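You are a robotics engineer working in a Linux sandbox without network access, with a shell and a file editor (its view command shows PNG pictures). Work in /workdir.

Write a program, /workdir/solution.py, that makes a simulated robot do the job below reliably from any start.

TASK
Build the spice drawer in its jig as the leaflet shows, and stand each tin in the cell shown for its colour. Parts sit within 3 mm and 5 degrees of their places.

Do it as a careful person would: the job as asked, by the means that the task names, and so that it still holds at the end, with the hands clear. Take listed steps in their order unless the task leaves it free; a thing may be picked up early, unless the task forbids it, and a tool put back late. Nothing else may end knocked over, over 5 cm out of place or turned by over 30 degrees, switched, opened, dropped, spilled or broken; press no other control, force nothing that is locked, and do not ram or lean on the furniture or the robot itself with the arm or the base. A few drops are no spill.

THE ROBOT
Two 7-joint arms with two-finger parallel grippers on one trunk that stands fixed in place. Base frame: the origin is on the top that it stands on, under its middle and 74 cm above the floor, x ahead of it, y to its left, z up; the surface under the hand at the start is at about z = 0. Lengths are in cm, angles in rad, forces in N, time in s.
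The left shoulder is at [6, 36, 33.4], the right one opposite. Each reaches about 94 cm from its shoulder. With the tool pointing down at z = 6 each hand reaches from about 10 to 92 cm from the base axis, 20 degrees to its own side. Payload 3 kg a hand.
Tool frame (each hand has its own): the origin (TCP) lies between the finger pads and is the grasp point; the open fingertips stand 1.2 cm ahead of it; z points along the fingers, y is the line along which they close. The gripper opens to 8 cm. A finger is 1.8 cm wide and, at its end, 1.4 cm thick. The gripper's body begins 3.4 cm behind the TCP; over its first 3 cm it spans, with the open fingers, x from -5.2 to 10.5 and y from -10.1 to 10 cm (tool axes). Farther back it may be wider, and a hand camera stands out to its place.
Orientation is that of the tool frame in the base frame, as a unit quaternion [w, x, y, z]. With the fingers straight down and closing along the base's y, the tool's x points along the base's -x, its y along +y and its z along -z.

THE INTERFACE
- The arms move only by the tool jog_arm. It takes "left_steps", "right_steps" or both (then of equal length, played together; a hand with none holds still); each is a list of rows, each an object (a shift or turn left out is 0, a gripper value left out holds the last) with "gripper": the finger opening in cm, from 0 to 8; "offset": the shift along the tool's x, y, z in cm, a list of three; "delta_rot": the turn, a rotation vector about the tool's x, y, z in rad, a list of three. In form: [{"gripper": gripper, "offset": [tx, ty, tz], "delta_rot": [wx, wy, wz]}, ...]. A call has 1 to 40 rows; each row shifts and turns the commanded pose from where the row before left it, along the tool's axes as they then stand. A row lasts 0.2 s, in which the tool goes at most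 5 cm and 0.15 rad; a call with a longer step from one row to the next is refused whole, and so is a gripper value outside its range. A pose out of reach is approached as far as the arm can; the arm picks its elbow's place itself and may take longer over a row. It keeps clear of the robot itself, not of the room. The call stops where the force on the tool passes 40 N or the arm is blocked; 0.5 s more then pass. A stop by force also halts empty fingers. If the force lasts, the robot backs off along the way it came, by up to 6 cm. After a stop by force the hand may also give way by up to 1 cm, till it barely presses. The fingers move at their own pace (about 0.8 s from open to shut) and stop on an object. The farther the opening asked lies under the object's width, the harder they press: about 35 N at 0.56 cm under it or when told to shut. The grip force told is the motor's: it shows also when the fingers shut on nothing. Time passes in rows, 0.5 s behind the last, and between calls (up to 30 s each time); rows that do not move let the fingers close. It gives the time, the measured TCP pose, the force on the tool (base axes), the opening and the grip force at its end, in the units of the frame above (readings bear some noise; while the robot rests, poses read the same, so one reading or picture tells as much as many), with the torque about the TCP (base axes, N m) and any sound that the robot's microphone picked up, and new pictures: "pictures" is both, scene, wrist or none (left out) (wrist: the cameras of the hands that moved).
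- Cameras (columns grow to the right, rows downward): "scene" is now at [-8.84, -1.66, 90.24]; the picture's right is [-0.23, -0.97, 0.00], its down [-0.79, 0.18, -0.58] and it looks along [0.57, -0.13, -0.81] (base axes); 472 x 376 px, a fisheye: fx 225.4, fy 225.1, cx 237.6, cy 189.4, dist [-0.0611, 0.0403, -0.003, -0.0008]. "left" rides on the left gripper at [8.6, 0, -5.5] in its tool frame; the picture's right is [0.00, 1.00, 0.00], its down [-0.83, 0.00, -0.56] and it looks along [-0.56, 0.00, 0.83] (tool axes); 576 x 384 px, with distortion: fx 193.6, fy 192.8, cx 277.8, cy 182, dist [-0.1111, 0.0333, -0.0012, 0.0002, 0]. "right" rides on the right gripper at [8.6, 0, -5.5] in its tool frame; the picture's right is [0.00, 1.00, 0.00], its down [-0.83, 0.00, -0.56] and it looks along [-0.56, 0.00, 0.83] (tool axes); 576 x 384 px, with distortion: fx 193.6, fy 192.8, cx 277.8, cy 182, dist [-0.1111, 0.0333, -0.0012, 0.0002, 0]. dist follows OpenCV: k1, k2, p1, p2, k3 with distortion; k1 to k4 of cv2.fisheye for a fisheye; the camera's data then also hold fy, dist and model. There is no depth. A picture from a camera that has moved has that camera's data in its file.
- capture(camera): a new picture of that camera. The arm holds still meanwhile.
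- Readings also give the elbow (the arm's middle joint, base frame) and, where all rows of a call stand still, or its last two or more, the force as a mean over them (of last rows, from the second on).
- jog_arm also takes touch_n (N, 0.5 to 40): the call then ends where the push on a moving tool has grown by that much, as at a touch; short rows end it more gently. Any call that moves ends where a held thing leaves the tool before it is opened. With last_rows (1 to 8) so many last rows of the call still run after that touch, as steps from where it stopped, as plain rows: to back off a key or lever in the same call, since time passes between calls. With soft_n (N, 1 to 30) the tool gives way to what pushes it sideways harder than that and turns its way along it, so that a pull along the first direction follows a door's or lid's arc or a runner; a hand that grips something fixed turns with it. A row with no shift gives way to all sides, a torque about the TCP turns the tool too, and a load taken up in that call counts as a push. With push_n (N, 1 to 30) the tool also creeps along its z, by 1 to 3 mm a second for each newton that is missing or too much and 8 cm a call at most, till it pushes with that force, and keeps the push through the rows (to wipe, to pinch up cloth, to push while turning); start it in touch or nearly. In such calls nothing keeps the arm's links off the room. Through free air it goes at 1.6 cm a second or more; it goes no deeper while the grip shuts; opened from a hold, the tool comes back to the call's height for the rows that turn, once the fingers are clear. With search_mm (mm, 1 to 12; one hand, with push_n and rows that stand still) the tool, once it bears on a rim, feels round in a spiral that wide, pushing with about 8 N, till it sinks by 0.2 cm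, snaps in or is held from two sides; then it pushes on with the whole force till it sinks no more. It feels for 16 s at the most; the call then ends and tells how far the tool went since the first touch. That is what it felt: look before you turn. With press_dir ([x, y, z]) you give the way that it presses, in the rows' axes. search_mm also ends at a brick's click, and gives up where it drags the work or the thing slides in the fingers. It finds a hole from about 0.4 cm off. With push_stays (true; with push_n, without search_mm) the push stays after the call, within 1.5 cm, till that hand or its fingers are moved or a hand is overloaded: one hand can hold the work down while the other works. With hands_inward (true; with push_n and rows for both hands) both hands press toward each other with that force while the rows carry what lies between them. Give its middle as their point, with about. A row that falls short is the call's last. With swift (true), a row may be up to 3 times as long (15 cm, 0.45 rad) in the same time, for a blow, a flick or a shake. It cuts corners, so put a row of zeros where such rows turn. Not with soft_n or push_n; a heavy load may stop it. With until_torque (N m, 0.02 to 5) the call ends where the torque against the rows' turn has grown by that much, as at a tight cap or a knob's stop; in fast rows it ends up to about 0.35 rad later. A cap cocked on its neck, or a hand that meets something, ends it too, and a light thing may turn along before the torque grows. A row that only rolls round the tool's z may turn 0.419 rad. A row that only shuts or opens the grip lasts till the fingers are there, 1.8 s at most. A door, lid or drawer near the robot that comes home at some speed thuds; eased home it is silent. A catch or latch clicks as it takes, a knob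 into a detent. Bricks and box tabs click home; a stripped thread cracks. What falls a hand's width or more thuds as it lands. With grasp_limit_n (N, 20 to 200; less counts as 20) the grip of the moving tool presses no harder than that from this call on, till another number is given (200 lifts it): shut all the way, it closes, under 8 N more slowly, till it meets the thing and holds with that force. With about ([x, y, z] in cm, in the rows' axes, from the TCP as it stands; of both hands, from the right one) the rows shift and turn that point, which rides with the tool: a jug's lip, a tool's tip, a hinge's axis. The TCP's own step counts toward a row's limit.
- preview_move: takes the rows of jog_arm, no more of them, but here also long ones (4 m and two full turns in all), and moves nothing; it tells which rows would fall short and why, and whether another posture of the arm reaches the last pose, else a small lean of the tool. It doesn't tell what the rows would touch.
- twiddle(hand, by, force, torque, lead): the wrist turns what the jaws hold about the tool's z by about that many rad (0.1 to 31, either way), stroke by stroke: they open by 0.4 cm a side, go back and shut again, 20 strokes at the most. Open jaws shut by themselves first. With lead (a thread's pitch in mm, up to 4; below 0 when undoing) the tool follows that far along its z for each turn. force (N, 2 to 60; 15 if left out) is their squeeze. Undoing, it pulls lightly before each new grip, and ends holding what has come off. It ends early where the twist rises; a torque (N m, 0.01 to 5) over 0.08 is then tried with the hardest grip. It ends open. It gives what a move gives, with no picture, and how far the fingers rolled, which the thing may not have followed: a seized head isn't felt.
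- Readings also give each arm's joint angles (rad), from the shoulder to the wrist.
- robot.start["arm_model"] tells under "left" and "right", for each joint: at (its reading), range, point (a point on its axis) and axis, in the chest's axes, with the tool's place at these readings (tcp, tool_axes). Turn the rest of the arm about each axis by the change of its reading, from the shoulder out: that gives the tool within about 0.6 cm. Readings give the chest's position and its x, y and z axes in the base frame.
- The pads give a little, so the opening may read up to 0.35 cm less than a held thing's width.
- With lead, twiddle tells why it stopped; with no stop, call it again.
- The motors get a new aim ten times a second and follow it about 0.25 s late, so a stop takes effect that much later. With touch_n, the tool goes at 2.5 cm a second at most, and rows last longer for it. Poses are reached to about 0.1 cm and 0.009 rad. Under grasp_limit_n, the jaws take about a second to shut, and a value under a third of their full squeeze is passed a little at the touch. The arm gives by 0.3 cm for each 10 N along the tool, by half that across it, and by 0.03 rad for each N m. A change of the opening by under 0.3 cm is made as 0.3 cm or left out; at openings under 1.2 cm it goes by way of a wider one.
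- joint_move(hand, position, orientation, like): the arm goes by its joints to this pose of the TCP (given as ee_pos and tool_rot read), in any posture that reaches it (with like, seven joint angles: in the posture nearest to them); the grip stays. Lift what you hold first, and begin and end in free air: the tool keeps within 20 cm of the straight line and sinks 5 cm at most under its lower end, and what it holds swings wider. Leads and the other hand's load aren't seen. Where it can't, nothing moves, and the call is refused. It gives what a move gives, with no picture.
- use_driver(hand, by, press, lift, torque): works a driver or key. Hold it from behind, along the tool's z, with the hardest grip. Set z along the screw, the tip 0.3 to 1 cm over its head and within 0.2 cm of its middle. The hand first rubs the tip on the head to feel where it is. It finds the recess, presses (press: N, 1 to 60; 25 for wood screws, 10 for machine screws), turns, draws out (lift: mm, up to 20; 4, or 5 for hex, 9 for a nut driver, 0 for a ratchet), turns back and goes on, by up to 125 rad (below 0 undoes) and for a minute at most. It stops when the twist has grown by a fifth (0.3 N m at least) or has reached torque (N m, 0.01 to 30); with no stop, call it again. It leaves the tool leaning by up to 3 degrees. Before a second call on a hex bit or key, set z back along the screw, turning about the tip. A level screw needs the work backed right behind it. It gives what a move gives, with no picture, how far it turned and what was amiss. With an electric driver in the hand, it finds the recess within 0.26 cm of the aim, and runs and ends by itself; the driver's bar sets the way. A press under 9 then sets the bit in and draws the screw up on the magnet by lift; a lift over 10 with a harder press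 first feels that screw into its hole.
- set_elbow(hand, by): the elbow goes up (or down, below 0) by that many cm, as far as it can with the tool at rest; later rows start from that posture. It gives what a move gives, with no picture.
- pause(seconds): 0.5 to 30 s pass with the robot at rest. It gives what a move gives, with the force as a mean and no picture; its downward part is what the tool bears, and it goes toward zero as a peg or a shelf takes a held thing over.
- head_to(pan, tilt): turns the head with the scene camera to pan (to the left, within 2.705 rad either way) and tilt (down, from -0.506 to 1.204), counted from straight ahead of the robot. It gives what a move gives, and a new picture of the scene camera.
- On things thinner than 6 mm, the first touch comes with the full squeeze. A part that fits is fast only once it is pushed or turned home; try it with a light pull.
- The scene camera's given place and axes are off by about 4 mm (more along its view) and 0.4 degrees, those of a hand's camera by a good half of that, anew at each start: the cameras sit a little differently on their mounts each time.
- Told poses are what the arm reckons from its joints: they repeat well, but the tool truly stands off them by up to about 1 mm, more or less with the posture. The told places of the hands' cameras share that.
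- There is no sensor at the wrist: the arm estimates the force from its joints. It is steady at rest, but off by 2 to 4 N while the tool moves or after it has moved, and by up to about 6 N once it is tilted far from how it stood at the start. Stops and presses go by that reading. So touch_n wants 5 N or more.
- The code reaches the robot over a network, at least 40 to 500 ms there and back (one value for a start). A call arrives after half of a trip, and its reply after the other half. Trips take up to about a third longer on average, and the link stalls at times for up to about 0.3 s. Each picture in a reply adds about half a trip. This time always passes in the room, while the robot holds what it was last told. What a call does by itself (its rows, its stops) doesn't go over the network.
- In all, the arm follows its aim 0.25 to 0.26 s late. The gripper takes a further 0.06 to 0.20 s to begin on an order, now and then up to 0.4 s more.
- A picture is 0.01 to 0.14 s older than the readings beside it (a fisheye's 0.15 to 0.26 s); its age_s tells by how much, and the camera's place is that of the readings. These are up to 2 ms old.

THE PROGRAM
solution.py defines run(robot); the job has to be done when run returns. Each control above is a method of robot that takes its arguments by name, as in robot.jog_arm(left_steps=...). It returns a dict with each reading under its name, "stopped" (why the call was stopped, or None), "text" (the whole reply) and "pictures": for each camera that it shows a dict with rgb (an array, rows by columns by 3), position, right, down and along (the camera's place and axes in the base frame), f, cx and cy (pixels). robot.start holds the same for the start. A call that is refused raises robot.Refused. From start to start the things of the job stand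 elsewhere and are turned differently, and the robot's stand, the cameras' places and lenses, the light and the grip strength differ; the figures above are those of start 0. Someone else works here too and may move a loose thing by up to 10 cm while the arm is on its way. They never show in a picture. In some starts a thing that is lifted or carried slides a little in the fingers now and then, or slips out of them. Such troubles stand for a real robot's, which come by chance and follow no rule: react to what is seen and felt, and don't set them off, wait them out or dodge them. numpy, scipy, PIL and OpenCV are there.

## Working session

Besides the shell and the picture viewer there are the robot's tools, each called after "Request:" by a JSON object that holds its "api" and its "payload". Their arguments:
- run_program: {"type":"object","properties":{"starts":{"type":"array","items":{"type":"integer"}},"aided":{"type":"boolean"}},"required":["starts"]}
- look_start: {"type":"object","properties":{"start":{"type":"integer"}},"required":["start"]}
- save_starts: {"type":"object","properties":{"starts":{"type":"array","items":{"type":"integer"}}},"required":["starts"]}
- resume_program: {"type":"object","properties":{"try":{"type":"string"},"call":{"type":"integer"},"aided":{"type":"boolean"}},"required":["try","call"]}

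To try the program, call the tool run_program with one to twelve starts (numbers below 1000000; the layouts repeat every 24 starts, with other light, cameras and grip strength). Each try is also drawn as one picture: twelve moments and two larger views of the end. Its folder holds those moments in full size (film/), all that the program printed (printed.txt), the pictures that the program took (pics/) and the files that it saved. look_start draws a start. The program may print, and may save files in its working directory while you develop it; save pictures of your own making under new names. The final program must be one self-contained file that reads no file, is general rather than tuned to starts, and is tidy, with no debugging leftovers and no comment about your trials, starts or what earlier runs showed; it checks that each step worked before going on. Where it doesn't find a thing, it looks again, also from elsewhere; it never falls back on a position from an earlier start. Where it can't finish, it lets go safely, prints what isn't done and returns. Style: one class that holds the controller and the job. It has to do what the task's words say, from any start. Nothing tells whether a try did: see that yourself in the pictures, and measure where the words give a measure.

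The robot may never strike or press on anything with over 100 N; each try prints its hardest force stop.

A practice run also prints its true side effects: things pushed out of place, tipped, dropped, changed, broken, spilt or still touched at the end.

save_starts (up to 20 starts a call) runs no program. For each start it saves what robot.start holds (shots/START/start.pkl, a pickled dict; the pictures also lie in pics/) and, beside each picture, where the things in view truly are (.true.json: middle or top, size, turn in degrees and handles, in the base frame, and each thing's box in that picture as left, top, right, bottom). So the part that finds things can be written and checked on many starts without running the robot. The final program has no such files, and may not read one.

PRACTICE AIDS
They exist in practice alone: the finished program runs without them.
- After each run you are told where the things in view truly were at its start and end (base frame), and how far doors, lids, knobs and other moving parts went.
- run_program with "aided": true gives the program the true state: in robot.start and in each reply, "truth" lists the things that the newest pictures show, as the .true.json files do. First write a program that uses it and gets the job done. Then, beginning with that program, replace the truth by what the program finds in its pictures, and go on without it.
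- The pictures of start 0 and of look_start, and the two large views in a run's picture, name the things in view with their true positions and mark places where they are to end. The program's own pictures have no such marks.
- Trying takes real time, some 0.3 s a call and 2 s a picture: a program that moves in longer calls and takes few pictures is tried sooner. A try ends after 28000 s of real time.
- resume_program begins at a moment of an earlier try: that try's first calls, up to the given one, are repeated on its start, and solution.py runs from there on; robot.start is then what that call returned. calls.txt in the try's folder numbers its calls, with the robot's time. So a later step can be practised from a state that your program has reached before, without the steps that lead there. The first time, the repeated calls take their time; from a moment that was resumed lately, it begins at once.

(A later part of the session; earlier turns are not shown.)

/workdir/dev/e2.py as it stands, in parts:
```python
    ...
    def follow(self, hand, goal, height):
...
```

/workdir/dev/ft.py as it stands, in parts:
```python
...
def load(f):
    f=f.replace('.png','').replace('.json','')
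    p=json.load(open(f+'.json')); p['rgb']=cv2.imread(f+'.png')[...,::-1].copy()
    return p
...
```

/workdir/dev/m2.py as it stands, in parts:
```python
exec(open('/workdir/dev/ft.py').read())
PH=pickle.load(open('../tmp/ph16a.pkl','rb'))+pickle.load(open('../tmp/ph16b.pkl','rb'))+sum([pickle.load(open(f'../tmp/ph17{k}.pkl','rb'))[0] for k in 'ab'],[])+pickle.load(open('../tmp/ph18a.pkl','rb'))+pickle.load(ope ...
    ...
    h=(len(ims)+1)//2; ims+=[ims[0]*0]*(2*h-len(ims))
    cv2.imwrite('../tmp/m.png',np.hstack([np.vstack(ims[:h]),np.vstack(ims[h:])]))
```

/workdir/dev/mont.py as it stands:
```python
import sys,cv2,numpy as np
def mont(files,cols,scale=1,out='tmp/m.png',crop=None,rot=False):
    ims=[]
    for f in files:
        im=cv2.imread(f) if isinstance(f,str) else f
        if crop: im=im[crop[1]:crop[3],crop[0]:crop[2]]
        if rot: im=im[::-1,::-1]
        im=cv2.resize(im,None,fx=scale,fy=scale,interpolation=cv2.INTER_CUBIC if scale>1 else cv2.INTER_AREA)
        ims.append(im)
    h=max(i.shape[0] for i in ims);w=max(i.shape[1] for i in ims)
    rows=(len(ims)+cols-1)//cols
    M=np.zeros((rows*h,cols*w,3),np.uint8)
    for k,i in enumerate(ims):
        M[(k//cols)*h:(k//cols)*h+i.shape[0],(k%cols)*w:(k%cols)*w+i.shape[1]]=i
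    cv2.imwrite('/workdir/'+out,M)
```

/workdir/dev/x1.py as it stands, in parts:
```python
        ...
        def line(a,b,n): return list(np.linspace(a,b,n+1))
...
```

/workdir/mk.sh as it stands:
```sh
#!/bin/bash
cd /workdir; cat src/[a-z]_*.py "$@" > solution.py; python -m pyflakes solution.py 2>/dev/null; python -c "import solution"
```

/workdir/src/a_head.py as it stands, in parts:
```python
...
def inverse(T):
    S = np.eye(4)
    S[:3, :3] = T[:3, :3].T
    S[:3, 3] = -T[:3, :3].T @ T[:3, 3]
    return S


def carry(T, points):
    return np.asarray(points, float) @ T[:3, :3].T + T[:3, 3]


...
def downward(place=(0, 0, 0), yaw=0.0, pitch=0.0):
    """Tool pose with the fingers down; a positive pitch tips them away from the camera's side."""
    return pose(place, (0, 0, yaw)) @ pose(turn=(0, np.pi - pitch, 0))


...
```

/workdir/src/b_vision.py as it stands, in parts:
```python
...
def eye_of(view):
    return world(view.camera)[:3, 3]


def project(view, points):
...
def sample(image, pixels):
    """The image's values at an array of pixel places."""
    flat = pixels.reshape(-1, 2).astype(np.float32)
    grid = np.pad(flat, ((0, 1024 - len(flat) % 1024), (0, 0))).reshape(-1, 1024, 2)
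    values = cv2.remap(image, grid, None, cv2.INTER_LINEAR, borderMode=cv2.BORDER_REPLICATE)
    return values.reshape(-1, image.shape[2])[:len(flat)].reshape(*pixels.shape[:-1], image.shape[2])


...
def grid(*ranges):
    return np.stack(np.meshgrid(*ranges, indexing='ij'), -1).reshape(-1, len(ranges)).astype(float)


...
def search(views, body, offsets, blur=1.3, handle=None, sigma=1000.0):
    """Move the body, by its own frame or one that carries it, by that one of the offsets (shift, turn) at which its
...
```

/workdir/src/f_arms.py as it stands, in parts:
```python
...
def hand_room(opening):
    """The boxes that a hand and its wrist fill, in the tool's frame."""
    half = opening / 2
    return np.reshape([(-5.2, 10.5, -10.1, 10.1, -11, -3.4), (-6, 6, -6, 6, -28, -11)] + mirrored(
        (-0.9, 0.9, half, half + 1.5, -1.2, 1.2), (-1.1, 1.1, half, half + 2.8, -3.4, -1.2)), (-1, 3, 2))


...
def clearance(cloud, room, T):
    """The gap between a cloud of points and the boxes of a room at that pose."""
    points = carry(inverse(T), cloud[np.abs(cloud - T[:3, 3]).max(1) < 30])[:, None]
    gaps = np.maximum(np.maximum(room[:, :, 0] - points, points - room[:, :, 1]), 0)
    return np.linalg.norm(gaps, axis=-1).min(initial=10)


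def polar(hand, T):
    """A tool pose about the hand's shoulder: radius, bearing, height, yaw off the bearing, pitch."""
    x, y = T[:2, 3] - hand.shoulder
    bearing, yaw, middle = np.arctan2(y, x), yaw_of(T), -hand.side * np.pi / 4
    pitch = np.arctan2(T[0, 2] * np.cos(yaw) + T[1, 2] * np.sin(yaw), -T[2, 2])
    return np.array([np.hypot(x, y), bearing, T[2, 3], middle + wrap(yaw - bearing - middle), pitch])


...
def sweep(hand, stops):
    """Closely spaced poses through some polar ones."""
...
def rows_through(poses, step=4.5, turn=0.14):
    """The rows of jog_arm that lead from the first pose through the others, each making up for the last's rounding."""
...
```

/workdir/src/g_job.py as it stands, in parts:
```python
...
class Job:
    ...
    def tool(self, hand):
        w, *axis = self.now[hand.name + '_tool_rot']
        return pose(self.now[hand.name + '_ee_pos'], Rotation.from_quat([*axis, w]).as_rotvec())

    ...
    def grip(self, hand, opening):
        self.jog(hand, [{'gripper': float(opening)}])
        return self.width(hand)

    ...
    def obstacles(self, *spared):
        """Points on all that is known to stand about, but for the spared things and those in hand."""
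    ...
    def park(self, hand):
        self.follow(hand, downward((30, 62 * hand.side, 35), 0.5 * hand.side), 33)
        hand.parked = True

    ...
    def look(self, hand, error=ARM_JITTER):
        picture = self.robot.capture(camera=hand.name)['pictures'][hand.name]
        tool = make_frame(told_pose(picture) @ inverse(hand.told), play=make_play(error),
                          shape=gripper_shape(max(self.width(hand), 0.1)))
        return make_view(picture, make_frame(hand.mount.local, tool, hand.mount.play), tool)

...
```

```bash
cd /workdir && cut -c1-220 runs/019_start8/trace.txt | grep -v "^  File\|^    " | head -60; echo; cut -c1-220 runs/019_start7/trace.txt | grep -v "^  File\|^    "| head -30
```

```text
#54 survey jig [24.84  6.91] -0.0006 page [47.77  3.32] L [-0.21  0.03  0.2   0.04  0.05 -0.48] R [-0.08 -0.01  0.78 -0.27  0.4   0.55] 
   tins [ 29.5 -40.2] [ 32.  -26.3] [ 23.7 -17.6] [ 42.8 -41.7] [  4.7 -22.8] [ 52.1 -26.3] [14.   0.4] [ 37.8 -17. ] [ 40.  -27.6] [ 13.1 -21.8]
#56 PLAN tin for cell 1 [ 29.5  -40.18] 1 ('left', [79.73, -1.27, 6.81, 1.8, -0.3], [37.3, -0.48, 7.61, -0.05, -0.3], [39.1, 18.9, 0.8])
  #60 tin True [ 29.5  -40.27  -0.01] score 0.70 inJ  T paprika [29.7, -40.1, 3.5] y-147.0 t0 [0.0, 6.9]
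  #66 held 1 [-0.12  0.17 -0.35] mnt [0.11 0.   0.02] jig [ 0.03  0.05 -0.02  0.07 -0.   -0.07] sh 0.76 1.00 tcp [39.32 18.89 14.94]
  #68 held 1 [ 0.03  0.11 -0.34] mnt [ 0.12 -0.    0.01] jig [ 0.    0.08 -0.03  0.06  0.02 -0.02] sh 0.74 1.00 tcp [38.96 19.03 13.82]
  #71 STOP stopped in row 8 (left hand): the force on the tool changed by as much as was asked; the commanded pose now li [39.06, 19.08, 7.64] [-0.5, -1.4, -1.0]
  #74 tin True [39.17 18.9   0.78] score 0.62 inJ [ 0.02 -0.09] T paprika [39.3, 18.9, 4.3] y154.0 t0 [0.8, 7.7]
#76 PLAN tin for cell 2 [ 32.04 -26.3 ] 1 ('left', [67.53, -1.17, 6.6, 0.13, 0.0], [40.36, -0.61, 7.37, -0.44, 0.0], [39.1, 13.0, 0.8])
  #80 tin True [ 32.28 -26.22  -0.04] score 0.69 inJ  T sage ti [32.3, -26.2, 3.5] y-134.0 t0 [0.0, 6.9]
  #86 held 1 [-0.04  0.06  0.65] mnt [ 0.13 -0.    0.01] jig [ 0.14  0.05 -0.01  0.13 -0.01 -0.2 ] sh 0.81 0.98 tcp [39.21 13.04 14.74]
  #88 held 1 [-0.1   0.08  0.39] mnt [ 0.15 -0.    0.01] jig [ 0.16  0.07 -0.    0.17 -0.04 -0.19] sh 0.78 0.98 tcp [39.35 12.87 13.32]
  #91 STOP stopped in row 8 (left hand): the force on the tool changed by as much as was asked; the commanded pose now li [39.37, 12.88, 7.28] [0.3, 1.0, 0.3]
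  #94 tin True [39.4  12.84  0.75] score 0.62 inJ [ 0.07 -0.11] T sage ti [39.4, 12.9, 4.3] y-135.0 t0 [0.8, 7.7]
#96 PLAN tin for cell 3 [ 23.67 -17.57] 1 ('left', [56.42, -1.25, 6.6, -0.06, 0.0], [44.21, -0.72, 7.39, -0.33, 0.0], [39.3, 6.9, 0.8])
  #100 tin True [ 23.97 -17.58  -0.03] score 0.65 inJ  T turmeri [23.9, -17.5, 3.5] y-119.0 t0 [0.0, 6.9]
  #106 held 1 [-0.05  0.06  0.62] mnt [ 0.11 -0.    0.02] jig [ 0.16  0.17  0.02  0.14 -0.05 -0.23] sh 0.82 0.99 tcp [39.2   6.96 14.81]
  #108 held 1 [-0.09  0.08  0.35] mnt [ 0.12 -0.    0.02] jig [ 0.17  0.15  0.02  0.18 -0.04 -0.24] sh 0.82 0.98 tcp [39.41  7.04 13.48]
  #111 STOP stopped in row 8 (left hand): the force on the tool changed by as much as was asked; the commanded pose now li [39.31, 6.97, 7.39] [0.1, -1.4, -1.6]
  #114 tin True [39.3   6.88  0.77] score 0.62 inJ [-0.04 -0.14] T turmeri [39.3, 7.0, 4.3] y-105.0 t0 [0.8, 7.7]
#118 PLAN tin for cell 4 [ 42.8  -41.66] 1 ('right', [37.24, -0.15, 6.6, -0.11, 0.0], [49.82, 0.84, 7.43, 0.21, 0.0], [39.3, 1.0, 0.8])
  #122 tin True [ 42.88 -41.44  -0.01] score 0.65 inJ  T pepper  [43.1, -41.6, 3.5] y-125.0 t0 [0.0, 6.9]
  #128 held 1 [-0.06  0.11 -0.29] mnt [-0.02 -0.    0.01] jig [ 0.04 -0.03 -0.02 -0.26 -0.13  0.32] sh 0.69 0.96 tcp [39.35  0.97 14.73]
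  #130 held 1 [-0.    0.09 -0.45] mnt [-0.03 -0.01  0.01] jig [ 0.08 -0.   -0.   -0.25 -0.09  0.27] sh 0.77 0.98 tcp [39.13  0.74 13.5 ]
  #133 STOP stopped in row 8 (right hand): the force on the tool changed by as much as was asked; the commanded pose now l [39.13, 0.7, 7.43] [-0.2, -0.8, -0.9]
  #136 tin True [39.09  0.73  0.82] score 0.51 inJ [-0.14 -0.17] T pepper  [39.3, 0.9, 4.3] y-50.0 t0 [0.8, 7.7]
  #139 preview left hand would fall short: row 18, 19, 20 (row 18: the arm would meet the other arm; short by 7.2 cm and 0.105 rad; no clear posture reaches the last pose from here; it does with the tool turned by [
  #140 preview left hand would fall short: row 17, 18, 19, 20, 21 (row 17: the arm would meet the other arm; short by 3.7 cm and 0.052 rad; no clear posture reaches the last pose from here; it does with the tool tur
  #141 preview left hand would fall short: row 19, 20, 21, 22, 23, 24 (row 19: the arm would meet the other arm; short by 4.4 cm and 0.052 rad; no clear posture reaches the last pose from here; it does with the tool
  #142 preview left hand would fall short: row 17, 18, 19, 20, 21 (row 17: the arm would meet the other arm; short by 3.9 cm and 0.0 rad; no clear posture reaches the last pose from here; it does with the tool turne
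  #143 preview left hand would fall short: row 18, 19, 20 (row 18: the arm would meet the other arm; short by 3.0 cm and 0.035 rad; no clear posture reaches the last pose from here; it does with the tool turned by [
  #144 preview left hand would fall short: row 19, 20, 21, 22, 23, 24 (row 19: the arm would meet the other arm; short by 4.3 cm and 0.052 rad; no clear posture reaches the last pose from here; it does with the tool
  #145 preview left hand would fall short: row 18, 19, 20 (row 18: the arm would meet the other arm; short by 1.8 cm and 0.035 rad; no clear posture reaches the last pose from here; it does with the tool turned by [
  #146 preview left hand would fall short: row 17, 18, 19, 20, 21 (row 17: the arm would meet the other arm; short by 1.4 cm and 0.017 rad; no clear posture reaches the last pose from here; it does with the tool tur
  #147 preview left hand would fall short: row 18, 19, 20 (row 18: the arm would meet the other arm; short by 1.1 cm and 0.017 rad; no clear posture reaches the last pose from here; it does with the tool turned by [
  #148 preview left hand would fall short: row 18, 19, 20, 21 (row 18: the arm would meet the other arm; short by 5.0 cm and 0.087 rad; no clear posture reaches the last pose from here; it does with the tool turned 
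  #149 preview left hand would fall short: row 19, 20, 21, 22, 23, 24 (row 19: the arm would meet the other arm; short by 4.4 cm and 0.035 rad; no clear posture reaches the last pose from here; it does with the tool
  #150 preview left hand would fall short: row 17, 18, 19, 20, 21 (row 17: the arm would meet the other arm; short by 4.9 cm and 0.035 rad; no clear posture reaches the last pose from here; it does with the tool tur
#150 PLAN tin for cell 5 [  4.67 -22.81] 1 None
  #151 preview left hand would fall short: row 18, 19, 20 (row 18: the arm would meet the other arm; short by 7.2 cm and 0.105 rad; no clear posture reaches the last pose from here; it does with the tool turned by [
  #152 preview left hand would fall short: row 17, 18, 19, 20, 21 (row 17: the arm would meet the other arm; short by 3.7 cm and 0.052 rad; no clear posture reaches the last pose from here; it does with the tool tur
  #153 preview left hand would fall short: row 19, 20, 21, 22, 23, 24 (row 19: the arm would meet the other arm; short by 4.4 cm and 0.052 rad; no clear posture reaches the last pose from here; it does with the tool
  #154 preview left hand would fall short: row 17, 18, 19, 20, 21 (row 17: the arm would meet the other arm; short by 3.9 cm and 0.0 rad; no clear posture reaches the last pose from here; it does with the tool turne
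  #155 preview left hand would fall short: row 18, 19, 20 (row 18: the arm would meet the other arm; short by 3.0 cm and 0.035 rad; no clear posture reaches the last pose from here; it does with the tool turned by [
  #156 preview left hand would fall short: row 19, 20, 21, 22, 23, 24 (row 19: the arm would meet the other arm; short by 4.3 cm and 0.052 rad; no clear posture reaches the last pose from here; it does with the tool
  #157 preview left hand would fall short: row 18, 19, 20 (row 18: the arm would meet the other arm; short by 1.8 cm and 0.035 rad; no clear posture reaches the last pose from here; it does with the tool turned by [
  #158 preview left hand would fall short: row 17, 18, 19, 20, 21 (row 17: the arm would meet the other arm; short by 1.4 cm and 0.017 rad; no clear posture reaches the last pose from here; it does with the tool tur
  #159 preview left hand would fall short: row 18, 19, 20 (row 18: the arm would meet the other arm; short by 1.1 cm and 0.017 rad; no clear posture reaches the last pose from here; it does with the tool turned by [
  #160 preview left hand would fall short: row 18, 19, 20, 21 (row 18: the arm would meet the other arm; short by 5.0 cm and 0.087 rad; no clear posture reaches the last pose from here; it does with the tool turned 
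  #161 preview left hand would fall short: row 19, 20, 21, 22, 23, 24 (row 19: the arm would meet the other arm; short by 4.4 cm and 0.035 rad; no clear posture reaches the last pose from here; it does with the tool
  #162 preview left hand would fall short: row 17, 18, 19, 20, 21 (row 17: the arm would meet the other arm; short by 4.9 cm and 0.035 rad; no clear posture reaches the last pose from here; it does with the tool tur
#162 PLAN tin for cell 5 [  4.67 -22.81] 12 None
Traceback (most recent call last):
RuntimeError: no hand can take the tin for cell 5

#54 survey jig [29.97 26.89] -0.0023 page [54.05 24.46] L [ 0.06  0.09 -0.33  0.27  0.16  0.32] R [ 0.18  0.03  0.18 -0.06  0.15  0.16] 
   tins [ 5.3 13.2] [15.8 19.9] [39.8  3.2] [30.6 -3.6] [39.2 -9.7] [ 46.6 -22.7] [ 24.9 -21.4] [13.7 -1.5] [57.6 -6.8] [48.6 -4.5]
  #57 preview right hand would fall short: row 30, 31, 32, 33, 34 (row 30: the arm would meet the other arm; short by 1.4 cm and 0.017 rad; no clear posture reaches the last pose from here; it does with the tool tu
  #58 preview right hand would fall short: row 32, 33, 34, 35, 36 (row 32: the arm would meet the other arm; short by 2.3 cm and 0.0 rad; no clear posture reaches the last pose from here; it does with the tool turn
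  #59 preview right hand would fall short: row 31, 32, 33, 34 (row 31: the arm would meet the other arm; short by 3.8 cm and 0.052 rad; no clear posture reaches the last pose from here; it does with the tool turned
  #60 preview right hand would fall short: row 32, 33, 34, 35, 36 (row 32: the arm would meet the other arm; short by 1.4 cm and 0.0 rad; no clear posture reaches the last pose from here; it does with the tool turn
  #61 preview right hand would fall short: row 32, 33, 34, 35 (row 32: the arm would meet the other arm; short by 1.1 cm and 0.017 rad; no clear posture reaches the last pose from here; it does with the tool turned
  #62 preview right hand would fall short: row 30, 31, 32, 33, 34, 35, 36, 37 (row 30: the arm would meet the other arm; short by 1.7 cm and 0.017 rad; no clear posture reaches the last pose from here; it does with
  #63 preview right hand would fall short: row 30, 31, 32, 33, 34 (row 30: the arm would meet the other arm; short by 2.5 cm and 0.052 rad; no clear posture reaches the last pose from here; it does with the tool tu
  #64 preview right hand would fall short: row 32, 33, 34, 35, 36 (row 32: the arm would meet the other arm; short by 1.8 cm and 0.0 rad; no clear posture reaches the last pose from here; it does with the tool turn
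  #65 preview right hand would fall short: row 31 (row 31: the arm would meet the robot's body; short by 0.8 cm and 0.017 rad; no clear posture reaches the last pose from here; it does with the tool turned by [0.05
  #66 preview right hand would fall short: row 30, 31, 32, 33, 34, 35, 36 (row 30: the arm would meet the other arm; short by 3.1 cm and 0.087 rad; no clear posture reaches the last pose from here; it does with the
  #67 preview right hand would fall short: row 32 (row 32: the arm would meet the robot's body; short by 2.3 cm and 0.07 rad; no clear posture reaches the last pose from here; it does with the tool turned by [-0.07
  #68 preview right hand would fall short: row 29, 30, 31, 32, 33, 34, 35, 36 (row 29: the arm would meet the other arm; short by 0.5 cm and 0.017 rad; no clear posture reaches the last pose from here; it does with
#70 PLAN tin for cell 1 [ 5.28 13.18] 1 ('right', [49.2, 1.59, 6.81, 1.03, 0.3], [84.09, 1.1, 7.61, 0.21, 0.3], [44.3, 38.9, 0.8])
  #75 tin True [ 5.49 13.12  0.01] score 0.69 inJ  T paprika [5.3, 13.3, 3.5] y154.0 t0 [0.0, 6.9]
  #79 preview right hand would fall short: row 6, 7, 8, 9, 10, 11, 12, 13, 14, 15, 16, 17, 18, 19, 20 (row 6: the arm would meet the other arm; short by 2.0 cm and 0.07 rad; another posture of the arm reaches the l
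  #80 preview right hand would fall short: row 6, 7, 8, 9, 10, 11, 12, 13, 14, 15, 16, 17, 18, 19, 20, 21, 22, 23, 24 (row 6: the arm would meet the other arm; short by 2.3 cm and 0.0 rad; another posture of the ar
  #81 preview right hand would fall short: row 4, 5, 18 (row 4: the arm would meet the other arm; short by 6.0 cm and 0.0 rad; another posture of the arm reaches the last pose)
  #82 preview right hand would fall short: row 6, 7, 8, 9, 10, 11, 12, 37, 38 (row 6: the arm would meet the other arm; short by 2.3 cm and 0.0 rad; another posture of the arm reaches the last pose)
  #83 preview right hand would fall short: row 6, 7, 8, 9, 10, 11, 12, 13 (row 6: the arm would meet the other arm; short by 2.3 cm and 0.0 rad; another posture of the arm reaches the last pose)
Traceback (most recent call last):
RuntimeError: the right hand finds no way to [44. 39. 15.]
```

```bash
cd /workdir && cat dev/kin.py | head -40; cat > dev/oracle.py <<'E'
def script(job):
    rng = np.random.default_rng(1); out = []
    job.park(job.right); job.park(job.left)
    cloud = job.obstacles(); room = hand_room(5.6)
    while len(out) < 1500:
        hand = (job.left, job.right)[rng.integers(2)]
        p = (rng.uniform(-2, 26), rng.uniform(-52, 26), 6.8)
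        pitch = rng.choice([0, 0, .3, -.3, .55, -.55, -.8, -1.05]); T = downward(p, rng.uniform(-np.pi, np.pi), pitch)
        if min(np.hypot(p[0] - 6, abs(p[1]) - 36) - 12, np.hypot(*p[:2]) - 10) < 0: continue
        w = carry(T, (0, 0, -20.7)); d = np.linalg.norm(w - (*hand.shoulder, 33.4))
        if not 28 < d < 82 or abs(polar(hand, T)[3] + hand.side * np.pi / 4) > 2.9: continue
        if clearance(cloud, hand_room(5.6)[1:], T) < .1: continue
        a, b = polar(hand, job.tool(hand)), polar(hand, T)
        over = np.r_[b[:2], 17, b[3:]]
        way = sweep(hand, [a, np.r_[max(b[0], 40), b[1], 30, b[3:]], over, b])
        poses = [job.tool(hand)] + way[::-(len(way) // 39 + 1)][::-1]
        try: text = job.robot.r.preview_move(**{hand.name + '_steps': rows_through(poses, 400, 7)})['text']
        except Exception as e: text = 'REFUSED ' + str(e)
        out.append((hand.name, T, len(poses) - 1, text))
    pickle.dump(out, open('oracle.pkl', 'wb'))
E
./mk.sh dev/spy.py dev/oracle.py
```

```text
import sys; sys.path.insert(0,'/workdir/dev')
from lib import *
class Kin:
    def __init__(s,m,chest=(0,0,33.4)):
        s.at=np.array(m['at']); s.lo,s.hi=np.array(m['range']).T
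        s.pt=np.array(m['point'])+chest; s.ax=np.array(m['axis']); s.ax/=np.linalg.norm(s.ax,axis=1,keepdims=True)
        s.tcp=np.array(m['tcp'])+chest; s.R0=Rot.from_matrix(np.array(m['tool_axes']).T).as_matrix()
    def fk(s,q):
        R=np.eye(3);t=np.zeros(3);P=[];A=[]
        E=Rot.from_rotvec(s.ax*(q-s.at)[:,None]).as_matrix()
        for i in range(7):
            P.append(R@s.pt[i]+t);A.append(R@s.ax[i])
            t=t+R@(s.pt[i]-E[i]@s.pt[i]);R=R@E[i]
        return R@s.tcp+t,R@s.R0,np.array(P),np.array(A)
    def ik(s,p,R,q,fix=None,it=60):
        q=np.array(q,float)
        for _ in range(it):
            p1,R1,P,A=s.fk(q)
            e=np.r_[(p-p1)/30,Rot.from_matrix(R@R1.T).as_rotvec()]
            if np.abs(e).max()<1e-4: return q
            J=np.r_[np.cross(A,p1-P).T/30,A.T]
            if fix is not None: J[:,fix]=0
            dq=J.T@np.linalg.solve(J@J.T+1e-4*np.eye(6),e)
            q+=dq*min(1,0.4/np.abs(dq).max())
        return None
    def margin(s,q): return np.minimum(q-s.lo,s.hi-q)
if __name__=='__main__':
    d=pickle.load(open('/workdir/shots/0/start.pkl','rb'))
    K=Kin(d['arm_model']['left'])
    np.set_printoptions(precision=2,suppress=True,linewidth=150)
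    print(K.fk(np.array([-1.107,-1.005,1.672,3.032,1.573,0.962,-2.525]))[:2])
    rng=np.random.default_rng(0)
    for p,R in [([26.3,37,3.4],down()),([26.3,37,12],down()),([31.3,37,3.4],down()),([31.3,37,12],down()),([26.3,37,3.4],down(0,-15)),([26.3,37,12],down(0,-15)),([32.5,26,12],down()),([33.6,18.5,12],down())]:
        S=[]
        for k in range(150):
            q=K.ik(np.array(p),R,rng.uniform(K.lo,K.hi))
            if q is None: continue
            q=(q-(K.lo+K.hi)/2+np.pi)%(2*np.pi)-np.pi+(K.lo+K.hi)/2
            if K.margin(q).min()>0.0: S.append((K.margin(q).min(),q))
        S.sort(key=lambda x:-x[0])
```

Request:
{"api": "run_program", "payload": {"starts": [8]}}

```text
start 8: the program ran to its end; ended at 99 s after 1504 calls; force stops 0; side effects: none; picture: runs/020_start8/film.png
truly, at the start (base frame, cm): drawer side middle [32.1, 28.5, 3.2], turned 0.0 degrees; drawer side middle [32.1, 32.2, 3.2], turned 0.0 degrees; drawer back middle [32.5, 35.9, 3.2], turned 0.0 degrees; long divider middle [32.5, 39.6, 2.4], turned 0.0 degrees; long divider middle [32.5, 43.3, 2.4], turned 0.0 degrees; short divider middle [24.0, 47.0, 2.4], turned 0.0 degrees; short divider middle [24.0, 50.7, 2.4], turned 0.0 degrees; short divider middle [40.9, 47.0, 2.4], turned 0.0 degrees; short divider middle [40.9, 50.7, 2.4], turned 0.0 degrees; paprika tin middle [29.7, -40.1, 3.5], turned -147.0 degrees; sage tin middle [32.3, -26.2, 3.5], turned -134.0 degrees; turmeric tin middle [23.9, -17.5, 3.5], turned -119.0 degrees; pepper tin middle [43.1, -41.6, 3.5], turned -125.0 degrees; mace tin middle [4.9, -22.8, 3.5], turned 28.0 degrees; juniper tin middle [52.3, -26.1, 3.5], turned 46.0 degrees; salt tin middle [14.3, 0.4, 3.5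], turned -86.0 degrees
truly, at the end (base frame, cm): drawer side middle [32.1, 28.5, 3.2], turned 0.0 degrees; drawer side middle [32.1, 32.2, 3.2], turned 0.0 degrees; drawer back middle [32.5, 35.9, 3.2], turned 0.0 degrees; long divider middle [32.5, 39.6, 2.4], turned 0.0 degrees; long divider middle [32.5, 43.3, 2.4], turned 0.0 degrees; short divider middle [24.0, 47.0, 2.4], turned 0.0 degrees; short divider middle [24.0, 50.7, 2.4], turned 0.0 degrees; short divider middle [40.9, 47.0, 2.4], turned 0.0 degrees; short divider middle [40.9, 50.7, 2.4], turned 0.0 degrees; paprika tin middle [29.7, -40.1, 3.5], turned -147.0 degrees; sage tin middle [32.3, -26.2, 3.5], turned -134.0 degrees; turmeric tin middle [23.9, -17.5, 3.5], turned -119.0 degrees; pepper tin middle [43.1, -41.6, 3.5], turned -125.0 degrees; mace tin middle [4.9, -22.8, 3.5], turned 28.0 degrees; juniper tin middle [52.3, -26.1, 3.5], turned 46.0 degrees; salt tin middle [14.3, 0.4, 3.5], turned -86.0 degrees
END 0 0 cpu 9
```

```bash
cd /workdir/dev && cat > o1.py <<'E'
exec(open('/workdir/dev/ft.py').read())
import re,collections,matplotlib; matplotlib.use('Agg'); import matplotlib.pyplot as plt
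O=pickle.load(open('../runs/020_start8/oracle.pkl','rb'))
H={n:Record(side=s,shoulder=np.array([6,36.*s])) for n,s in (('left',1),('right',-1))}
D=[]
for n,T,k,t in O:
    h=H[n]; m=re.search(r'\(row \d+: ([^;]*);',t); why=m.group(1) if m else t[:30] if 'REF' in t else 'ok'
    w=carry(T,(0,0,-20.7)); p=polar(h,T)
    D.append(dict(why=why,d=np.linalg.norm(w-(*h.shoulder,33.4)),tw=(p[3]+h.side*np.pi/4)*h.side,pitch=p[4],w=w*(1,h.side,1),p=T[:3,3]*(1,h.side,1),T=T,h=h,t=t))
print(collections.Counter(d['why'] for d in D))
print([t for n,T,k,t in O if 'short' in t][:3])
W=sorted({d['why'] for d in D}); fig,ax=plt.subplots(1,3,figsize=(19,7))
for w in W:
    E=[d for d in D if d['why']==w]; kw=dict(s=6 if w=='ok' else 14,label=w,c='lightgray' if w=='ok' else None)
    ax[0].scatter([d['w'][1] for d in E],[d['w'][0] for d in E],**kw); ax[1].scatter([d['d'] for d in E],[d['tw'] for d in E],**kw); ax[2].scatter([d['p'][1] for d in E],[d['p'][0] for d in E],**kw)
ax[1].legend(); ax[0].set_title('wrist (y mirrored to left arm, x)'); ax[0].grid(); ax[1].grid(); ax[2].grid(); plt.tight_layout(); plt.savefig('../tmp/m.png',dpi=90)
E
python o1.py
```

```text
Traceback (most recent call last):
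  File "/workdir/dev/o1.py", line 2, in <module>
    import re,collections,matplotlib; matplotlib.use('Agg'); import matplotlib.pyplot as plt
    ^^^^^^^^^^^^^^^^^^^^^^^^^^^^^^^^
ModuleNotFoundError: No module named 'matplotlib'
```

View /workdir/tmp/m.png

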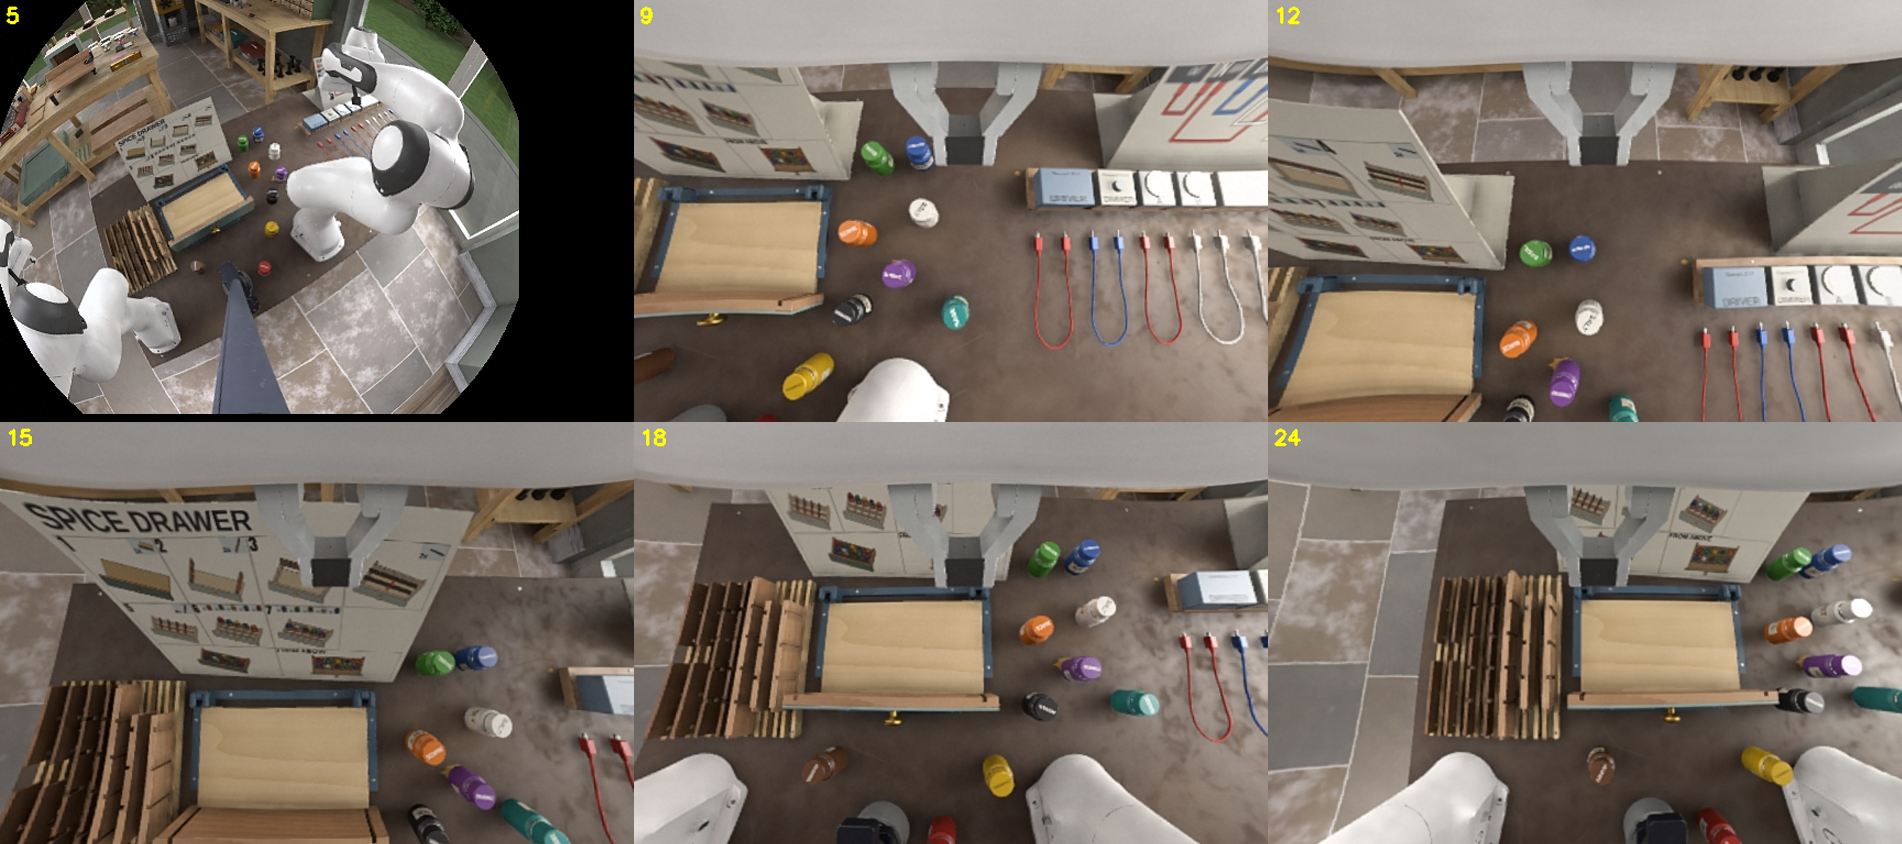

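```bash
cd /workdir/dev && cat > plot.py <<'E'
import cv2,numpy as np
COL=[(200,200,200),(0,0,255),(255,0,0),(0,160,0),(0,160,255),(200,0,200),(0,0,0),(200,200,0),(0,100,100)]
def scatter(groups,title='',size=520,step=None):
    P=np.concatenate([np.reshape(g,(-1,2)) for g in groups.values()]); lo,hi=P.min(0),P.max(0); im=np.full((size,size,3),255,np.uint8)
    f=lambda p:(int(30+(p[0]-lo[0])/(hi[0]-lo[0])*(size-40)),int(size-20-(p[1]-lo[1])/(hi[1]-lo[1])*(size-40)))
    for a in (0,1):
        st=10**np.floor(np.log10((hi[a]-lo[a])/2.5))
        for t in np.arange(np.ceil(lo[a]/st)*st,hi[a],st):
            p,q=lo.copy(),hi.copy(); p[a]=q[a]=t; cv2.line(im,f(p),f(q),(235,235,235)); cv2.putText(im,'%g'%round(t,3),(f(p)[0]-8,size-4) if a==0 else (0,f(p)[1]+4),0,.35,(0,0,0))
    for k,(n,g) in enumerate(groups.items()):
        for p in g: cv2.circle(im,f(p),2,COL[k],-1)
        cv2.putText(im,n[:40],(35,25+12*k),0,.38,COL[k])
    cv2.putText(im,title,(35,11),0,.42,(0,0,0)); return im
E
sed -i 's/^import re,coll.*/import re,collections; from plot import scatter/; /^W=sorted/,$d' o1.py; cat >> o1.py <<'E'
W=['ok']+sorted({d['why'] for d in D}-{'ok'})
G=lambda f:{w:[f(d) for d in D if d['why']==w] for w in W}
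cv2.imwrite('../tmp/m.png',np.hstack([scatter(G(lambda d:(d['w'][1],d['w'][0])),'wrist y,x'),scatter(G(lambda d:(d['d'],d['tw'])),'dist, twist'),scatter(G(lambda d:(d['p'][1],d['p'][0])),'tcp y,x')]))
E
python o1.py
```

```text
Counter({'ok': 951, 'the arm would meet the other arm': 394, "the arm would meet the robot's body": 113, 'the arm is stretched': 15, 'joint 1, 7 at its end (1 is at the shoulder)': 6, 'joint 1 at its end (1 is at the shoulder)': 5, 'joint 5 at its end (1 is at the shoulder)': 4, 'joint 1, 2 at its end (1 is at the shoulder)': 3, 'joint 2, 5 at its end (1 is at the shoulder)': 2, "the arm can't take that pose from this posture": 2, 'joint 1, 4 at its end (1 is at the shoulder)': 1, 'joint 6, 7 at its end (1 is at the shoulder)': 1, 'joint 2, 7 at its end (1 is at the shoulder)': 1, 'joint 4 at its end (1 is at the shoulder)': 1, 'joint 6 at its end (1 is at the shoulder)': 1})
['left hand would fall short: row 15, 16, 17, 18, 19, 20 (row 15: the arm would meet the other arm; short by 1.3 cm and 0.052 rad; no clear posture reaches the last pose from here; it does with the tool turned by [0.175, -0.017, 0.192] rad about the base axes)', 'left hand would fall short: row 18, 19, 20 (row 18: the arm would meet the other arm; short by 6.0 cm and 0.0 rad; another posture of the arm reaches the last pose)', 'right hand would fall short: row 16, 17, 18, 19, 20 (row 16: the arm would meet the other arm; short by 4.5 cm and 0.07 rad; no clear posture reaches the last pose from here; it does with the tool turned by [0.157, 0.157, -0.14] rad about the base axes)']Traceback (most recent call last):
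  File "/workdir/dev/o1.py", line 14, in <module>
    cv2.imwrite('../tmp/m.png',np.hstack([scatter(G(lambda d:(d['w'][1],d['w'][0])),'wrist y,x'),scatter(G(lambda d:(d['d'],d['tw'])),'dist, twist'),scatter(G(lambda d:(d['p'][1],d['p'][0])),'tcp y,x')]))
                                          ~~~~~~~^^^^^^^^^^^^^^^^^^^^^^^^^^^^^^^^^^^^^^^^^^^^^^^
  File "/workdir/dev/plot.py", line 11, in scatter
    for p in g: cv2.circle(im,f(p),2,COL[k],-1)
                                     ~~~^^^
IndexError: list index out of range
```

View /workdir/tmp/m.png

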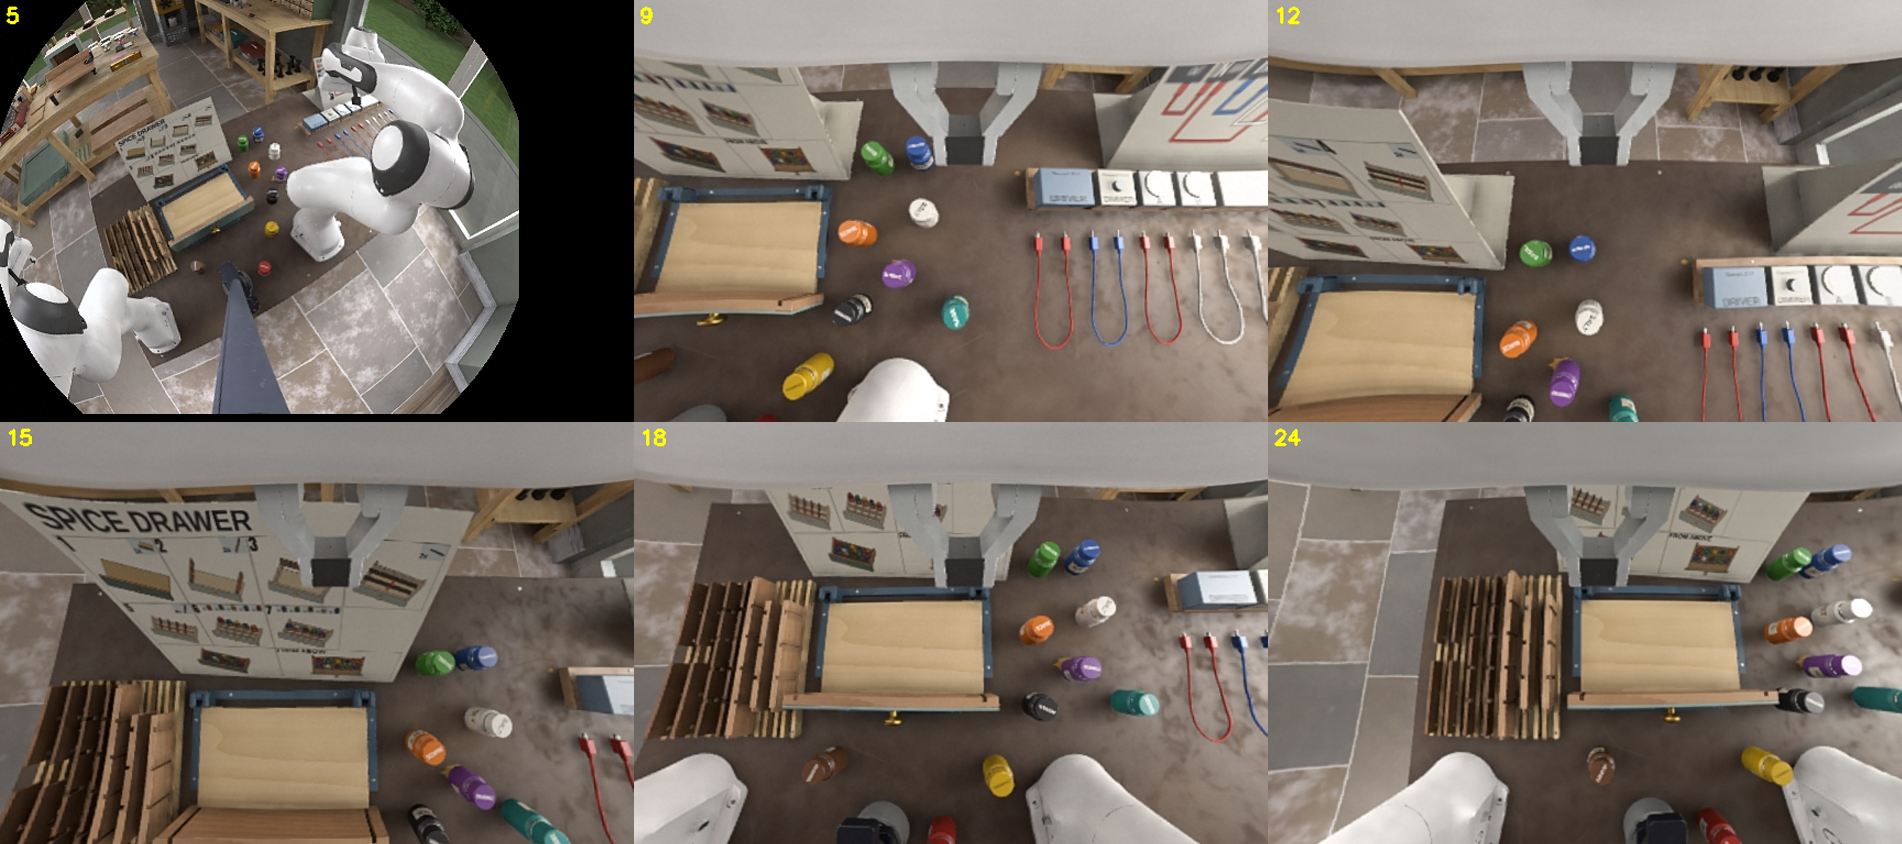

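```bash
cd /workdir/dev && sed -i "s/^    w=carry(T/    why='joint' if 'joint' in why or 'posture' in why else why\n    w=carry(T/; /^print(\[t for/d" o1.py && python o1.py
```

```text
Counter({'ok': 951, 'the arm would meet the other arm': 394, "the arm would meet the robot's body": 113, 'joint': 27, 'the arm is stretched': 15})
```

View /workdir/tmp/m.png

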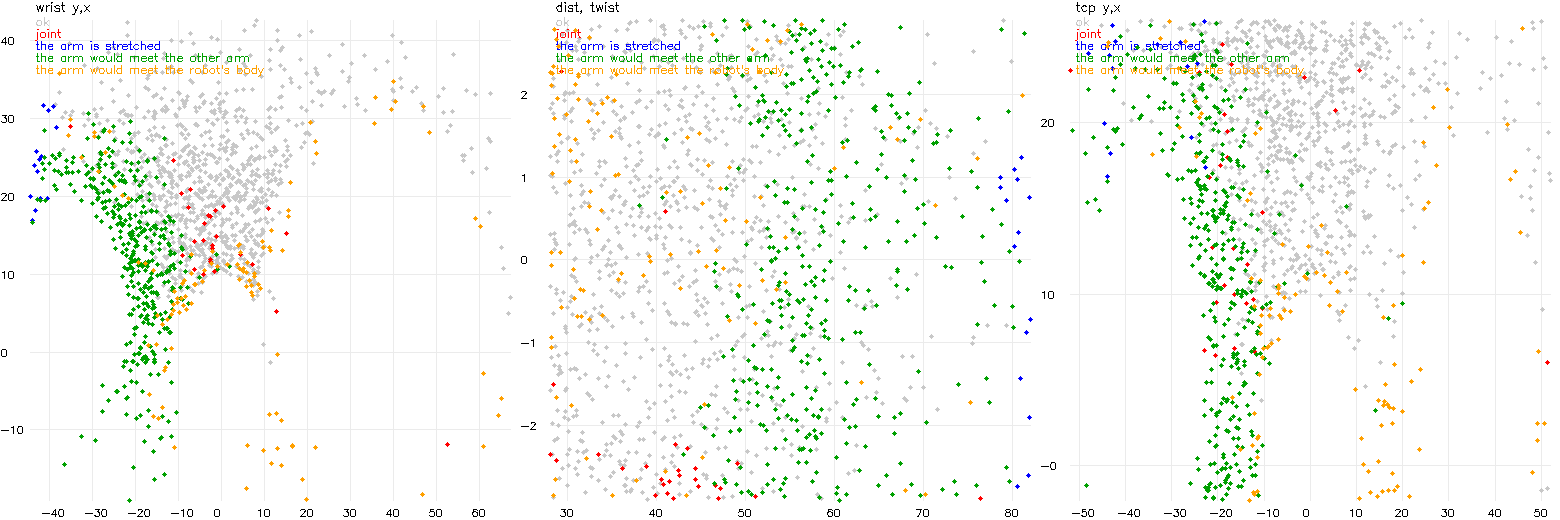

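```bash
cd /workdir && cat > dev/selfie.py <<'E'
def script(job):
    job.park(job.right); job.park(job.left)
    job.grip(job.left, 8); job.grip(job.right, 8); out = []
    job.follow(job.right, downward((42, -8, 40), 1.57, 1.0), 35)
    for yaw in (0, 1.57, -1.57):
        job.follow(job.left, downward((42, 16, 32), yaw), 35)
        out.append((job.tool(job.left), job.look(job.right)))
    job.follow(job.left, downward((42, 14, 38), -1.57, 1.3), 35)
    out.append((job.tool(job.left), job.look(job.right)))
    pickle.dump(out, open('selfie.pkl', 'wb'))
E
./mk.sh dev/spy.py dev/selfie.py
```

```text
(no output)
```

Request:
{"api": "run_program", "payload": {"starts": [8]}}

```text
start 8: the program ran to its end; ended at 32 s after 20 calls; force stops 0; side effects: none; picture: runs/021_start8/film.png
truly, at the start (base frame, cm): drawer side middle [32.1, 28.5, 3.2], turned 0.0 degrees; drawer side middle [32.1, 32.2, 3.2], turned 0.0 degrees; drawer back middle [32.5, 35.9, 3.2], turned 0.0 degrees; long divider middle [32.5, 39.6, 2.4], turned 0.0 degrees; long divider middle [32.5, 43.3, 2.4], turned 0.0 degrees; short divider middle [24.0, 47.0, 2.4], turned 0.0 degrees; short divider middle [24.0, 50.7, 2.4], turned 0.0 degrees; short divider middle [40.9, 47.0, 2.4], turned 0.0 degrees; short divider middle [40.9, 50.7, 2.4], turned 0.0 degrees; paprika tin middle [29.7, -40.1, 3.5], turned -147.0 degrees; sage tin middle [32.3, -26.2, 3.5], turned -134.0 degrees; turmeric tin middle [23.9, -17.5, 3.5], turned -119.0 degrees; pepper tin middle [43.1, -41.6, 3.5], turned -125.0 degrees; mace tin middle [4.9, -22.8, 3.5], turned 28.0 degrees; juniper tin middle [52.3, -26.1, 3.5], turned 46.0 degrees; salt tin middle [14.3, 0.4, 3.5], turned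 -86.0 degrees
truly, at the end (base frame, cm): drawer side middle [32.1, 28.5, 3.2], turned 0.0 degrees; drawer side middle [32.1, 32.2, 3.2], turned 0.0 degrees; drawer back middle [32.5, 35.9, 3.2], turned 0.0 degrees; long divider middle [32.5, 39.6, 2.4], turned 0.0 degrees; long divider middle [32.5, 43.3, 2.4], turned 0.0 degrees; short divider middle [24.0, 47.0, 2.4], turned 0.0 degrees; short divider middle [24.0, 50.7, 2.4], turned 0.0 degrees; short divider middle [40.9, 47.0, 2.4], turned 0.0 degrees; short divider middle [40.9, 50.7, 2.4], turned 0.0 degrees; paprika tin middle [29.7, -40.1, 3.5], turned -147.0 degrees; sage tin middle [32.3, -26.2, 3.5], turned -134.0 degrees; turmeric tin middle [23.9, -17.5, 3.5], turned -119.0 degrees; pepper tin middle [43.1, -41.6, 3.5], turned -125.0 degrees; mace tin middle [4.9, -22.8, 3.5], turned 28.0 degrees; juniper tin middle [52.3, -26.1, 3.5], turned 46.0 degrees; salt tin middle [14.3, 0.4, 3.5], turned -86.0 degrees
END 0 0 cpu 0
```

```bash
cd /workdir/dev && cat > s1.py <<'E'
exec(open('/workdir/dev/ft.py').read())
O=pickle.load(open('../runs/021_start8/selfie.pkl','rb')); ims=[]
def ortho(v,T,axis,off):
    u=np.arange(-16,16,.07); z=np.arange(-30,3,.07)
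    P=np.zeros((len(z),len(u),3)); P[...,2]=z[:,None]; P[...,axis]=u; P[...,1-axis]=off
    im=np.ascontiguousarray(sample(v.rgb,project(v,carry(T,P))).clip(0,255).astype(np.uint8)[...,::-1])
    for t in range(-15,16,5): cv2.line(im,(int((t+16)/.07),0),(int((t+16)/.07),999),(0,255,255),1); cv2.putText(im,str(t),(int((t+16)/.07)+2,12),0,.4,(0,255,255))
    for t in range(-30,3,5): cv2.line(im,(0,int((t+30)/.07)),(999,int((t+30)/.07)),(0,255,255),1); cv2.putText(im,str(t),(0,int((t+30)/.07)-2),0,.4,(0,255,255))
    return im
for T,v in O: print(carry(inverse(T),eye_of(v)))
raw=np.hstack([cv2.resize(v.rgb.astype(np.uint8)[::-1,::-1,::-1],(457,305)) for T,v in O])
ims=[ortho(O[0][1],O[0][0],0,0),ortho(O[1][1],O[1][0],1,0),ortho(O[2][1],O[2][0],1,0),ortho(O[3][1],O[3][0],1,0)]
o=np.hstack(ims); cv2.imwrite('../tmp/m.png',np.vstack([cv2.resize(raw,(o.shape[1],305)),o]))
E
python s1.py
```

```text
[ -0.081 -33.184  -3.507]
[33.264  0.039 -3.881]
[-33.215  -0.129  -3.713]
[-6.168 -0.032 30.74 ]
```

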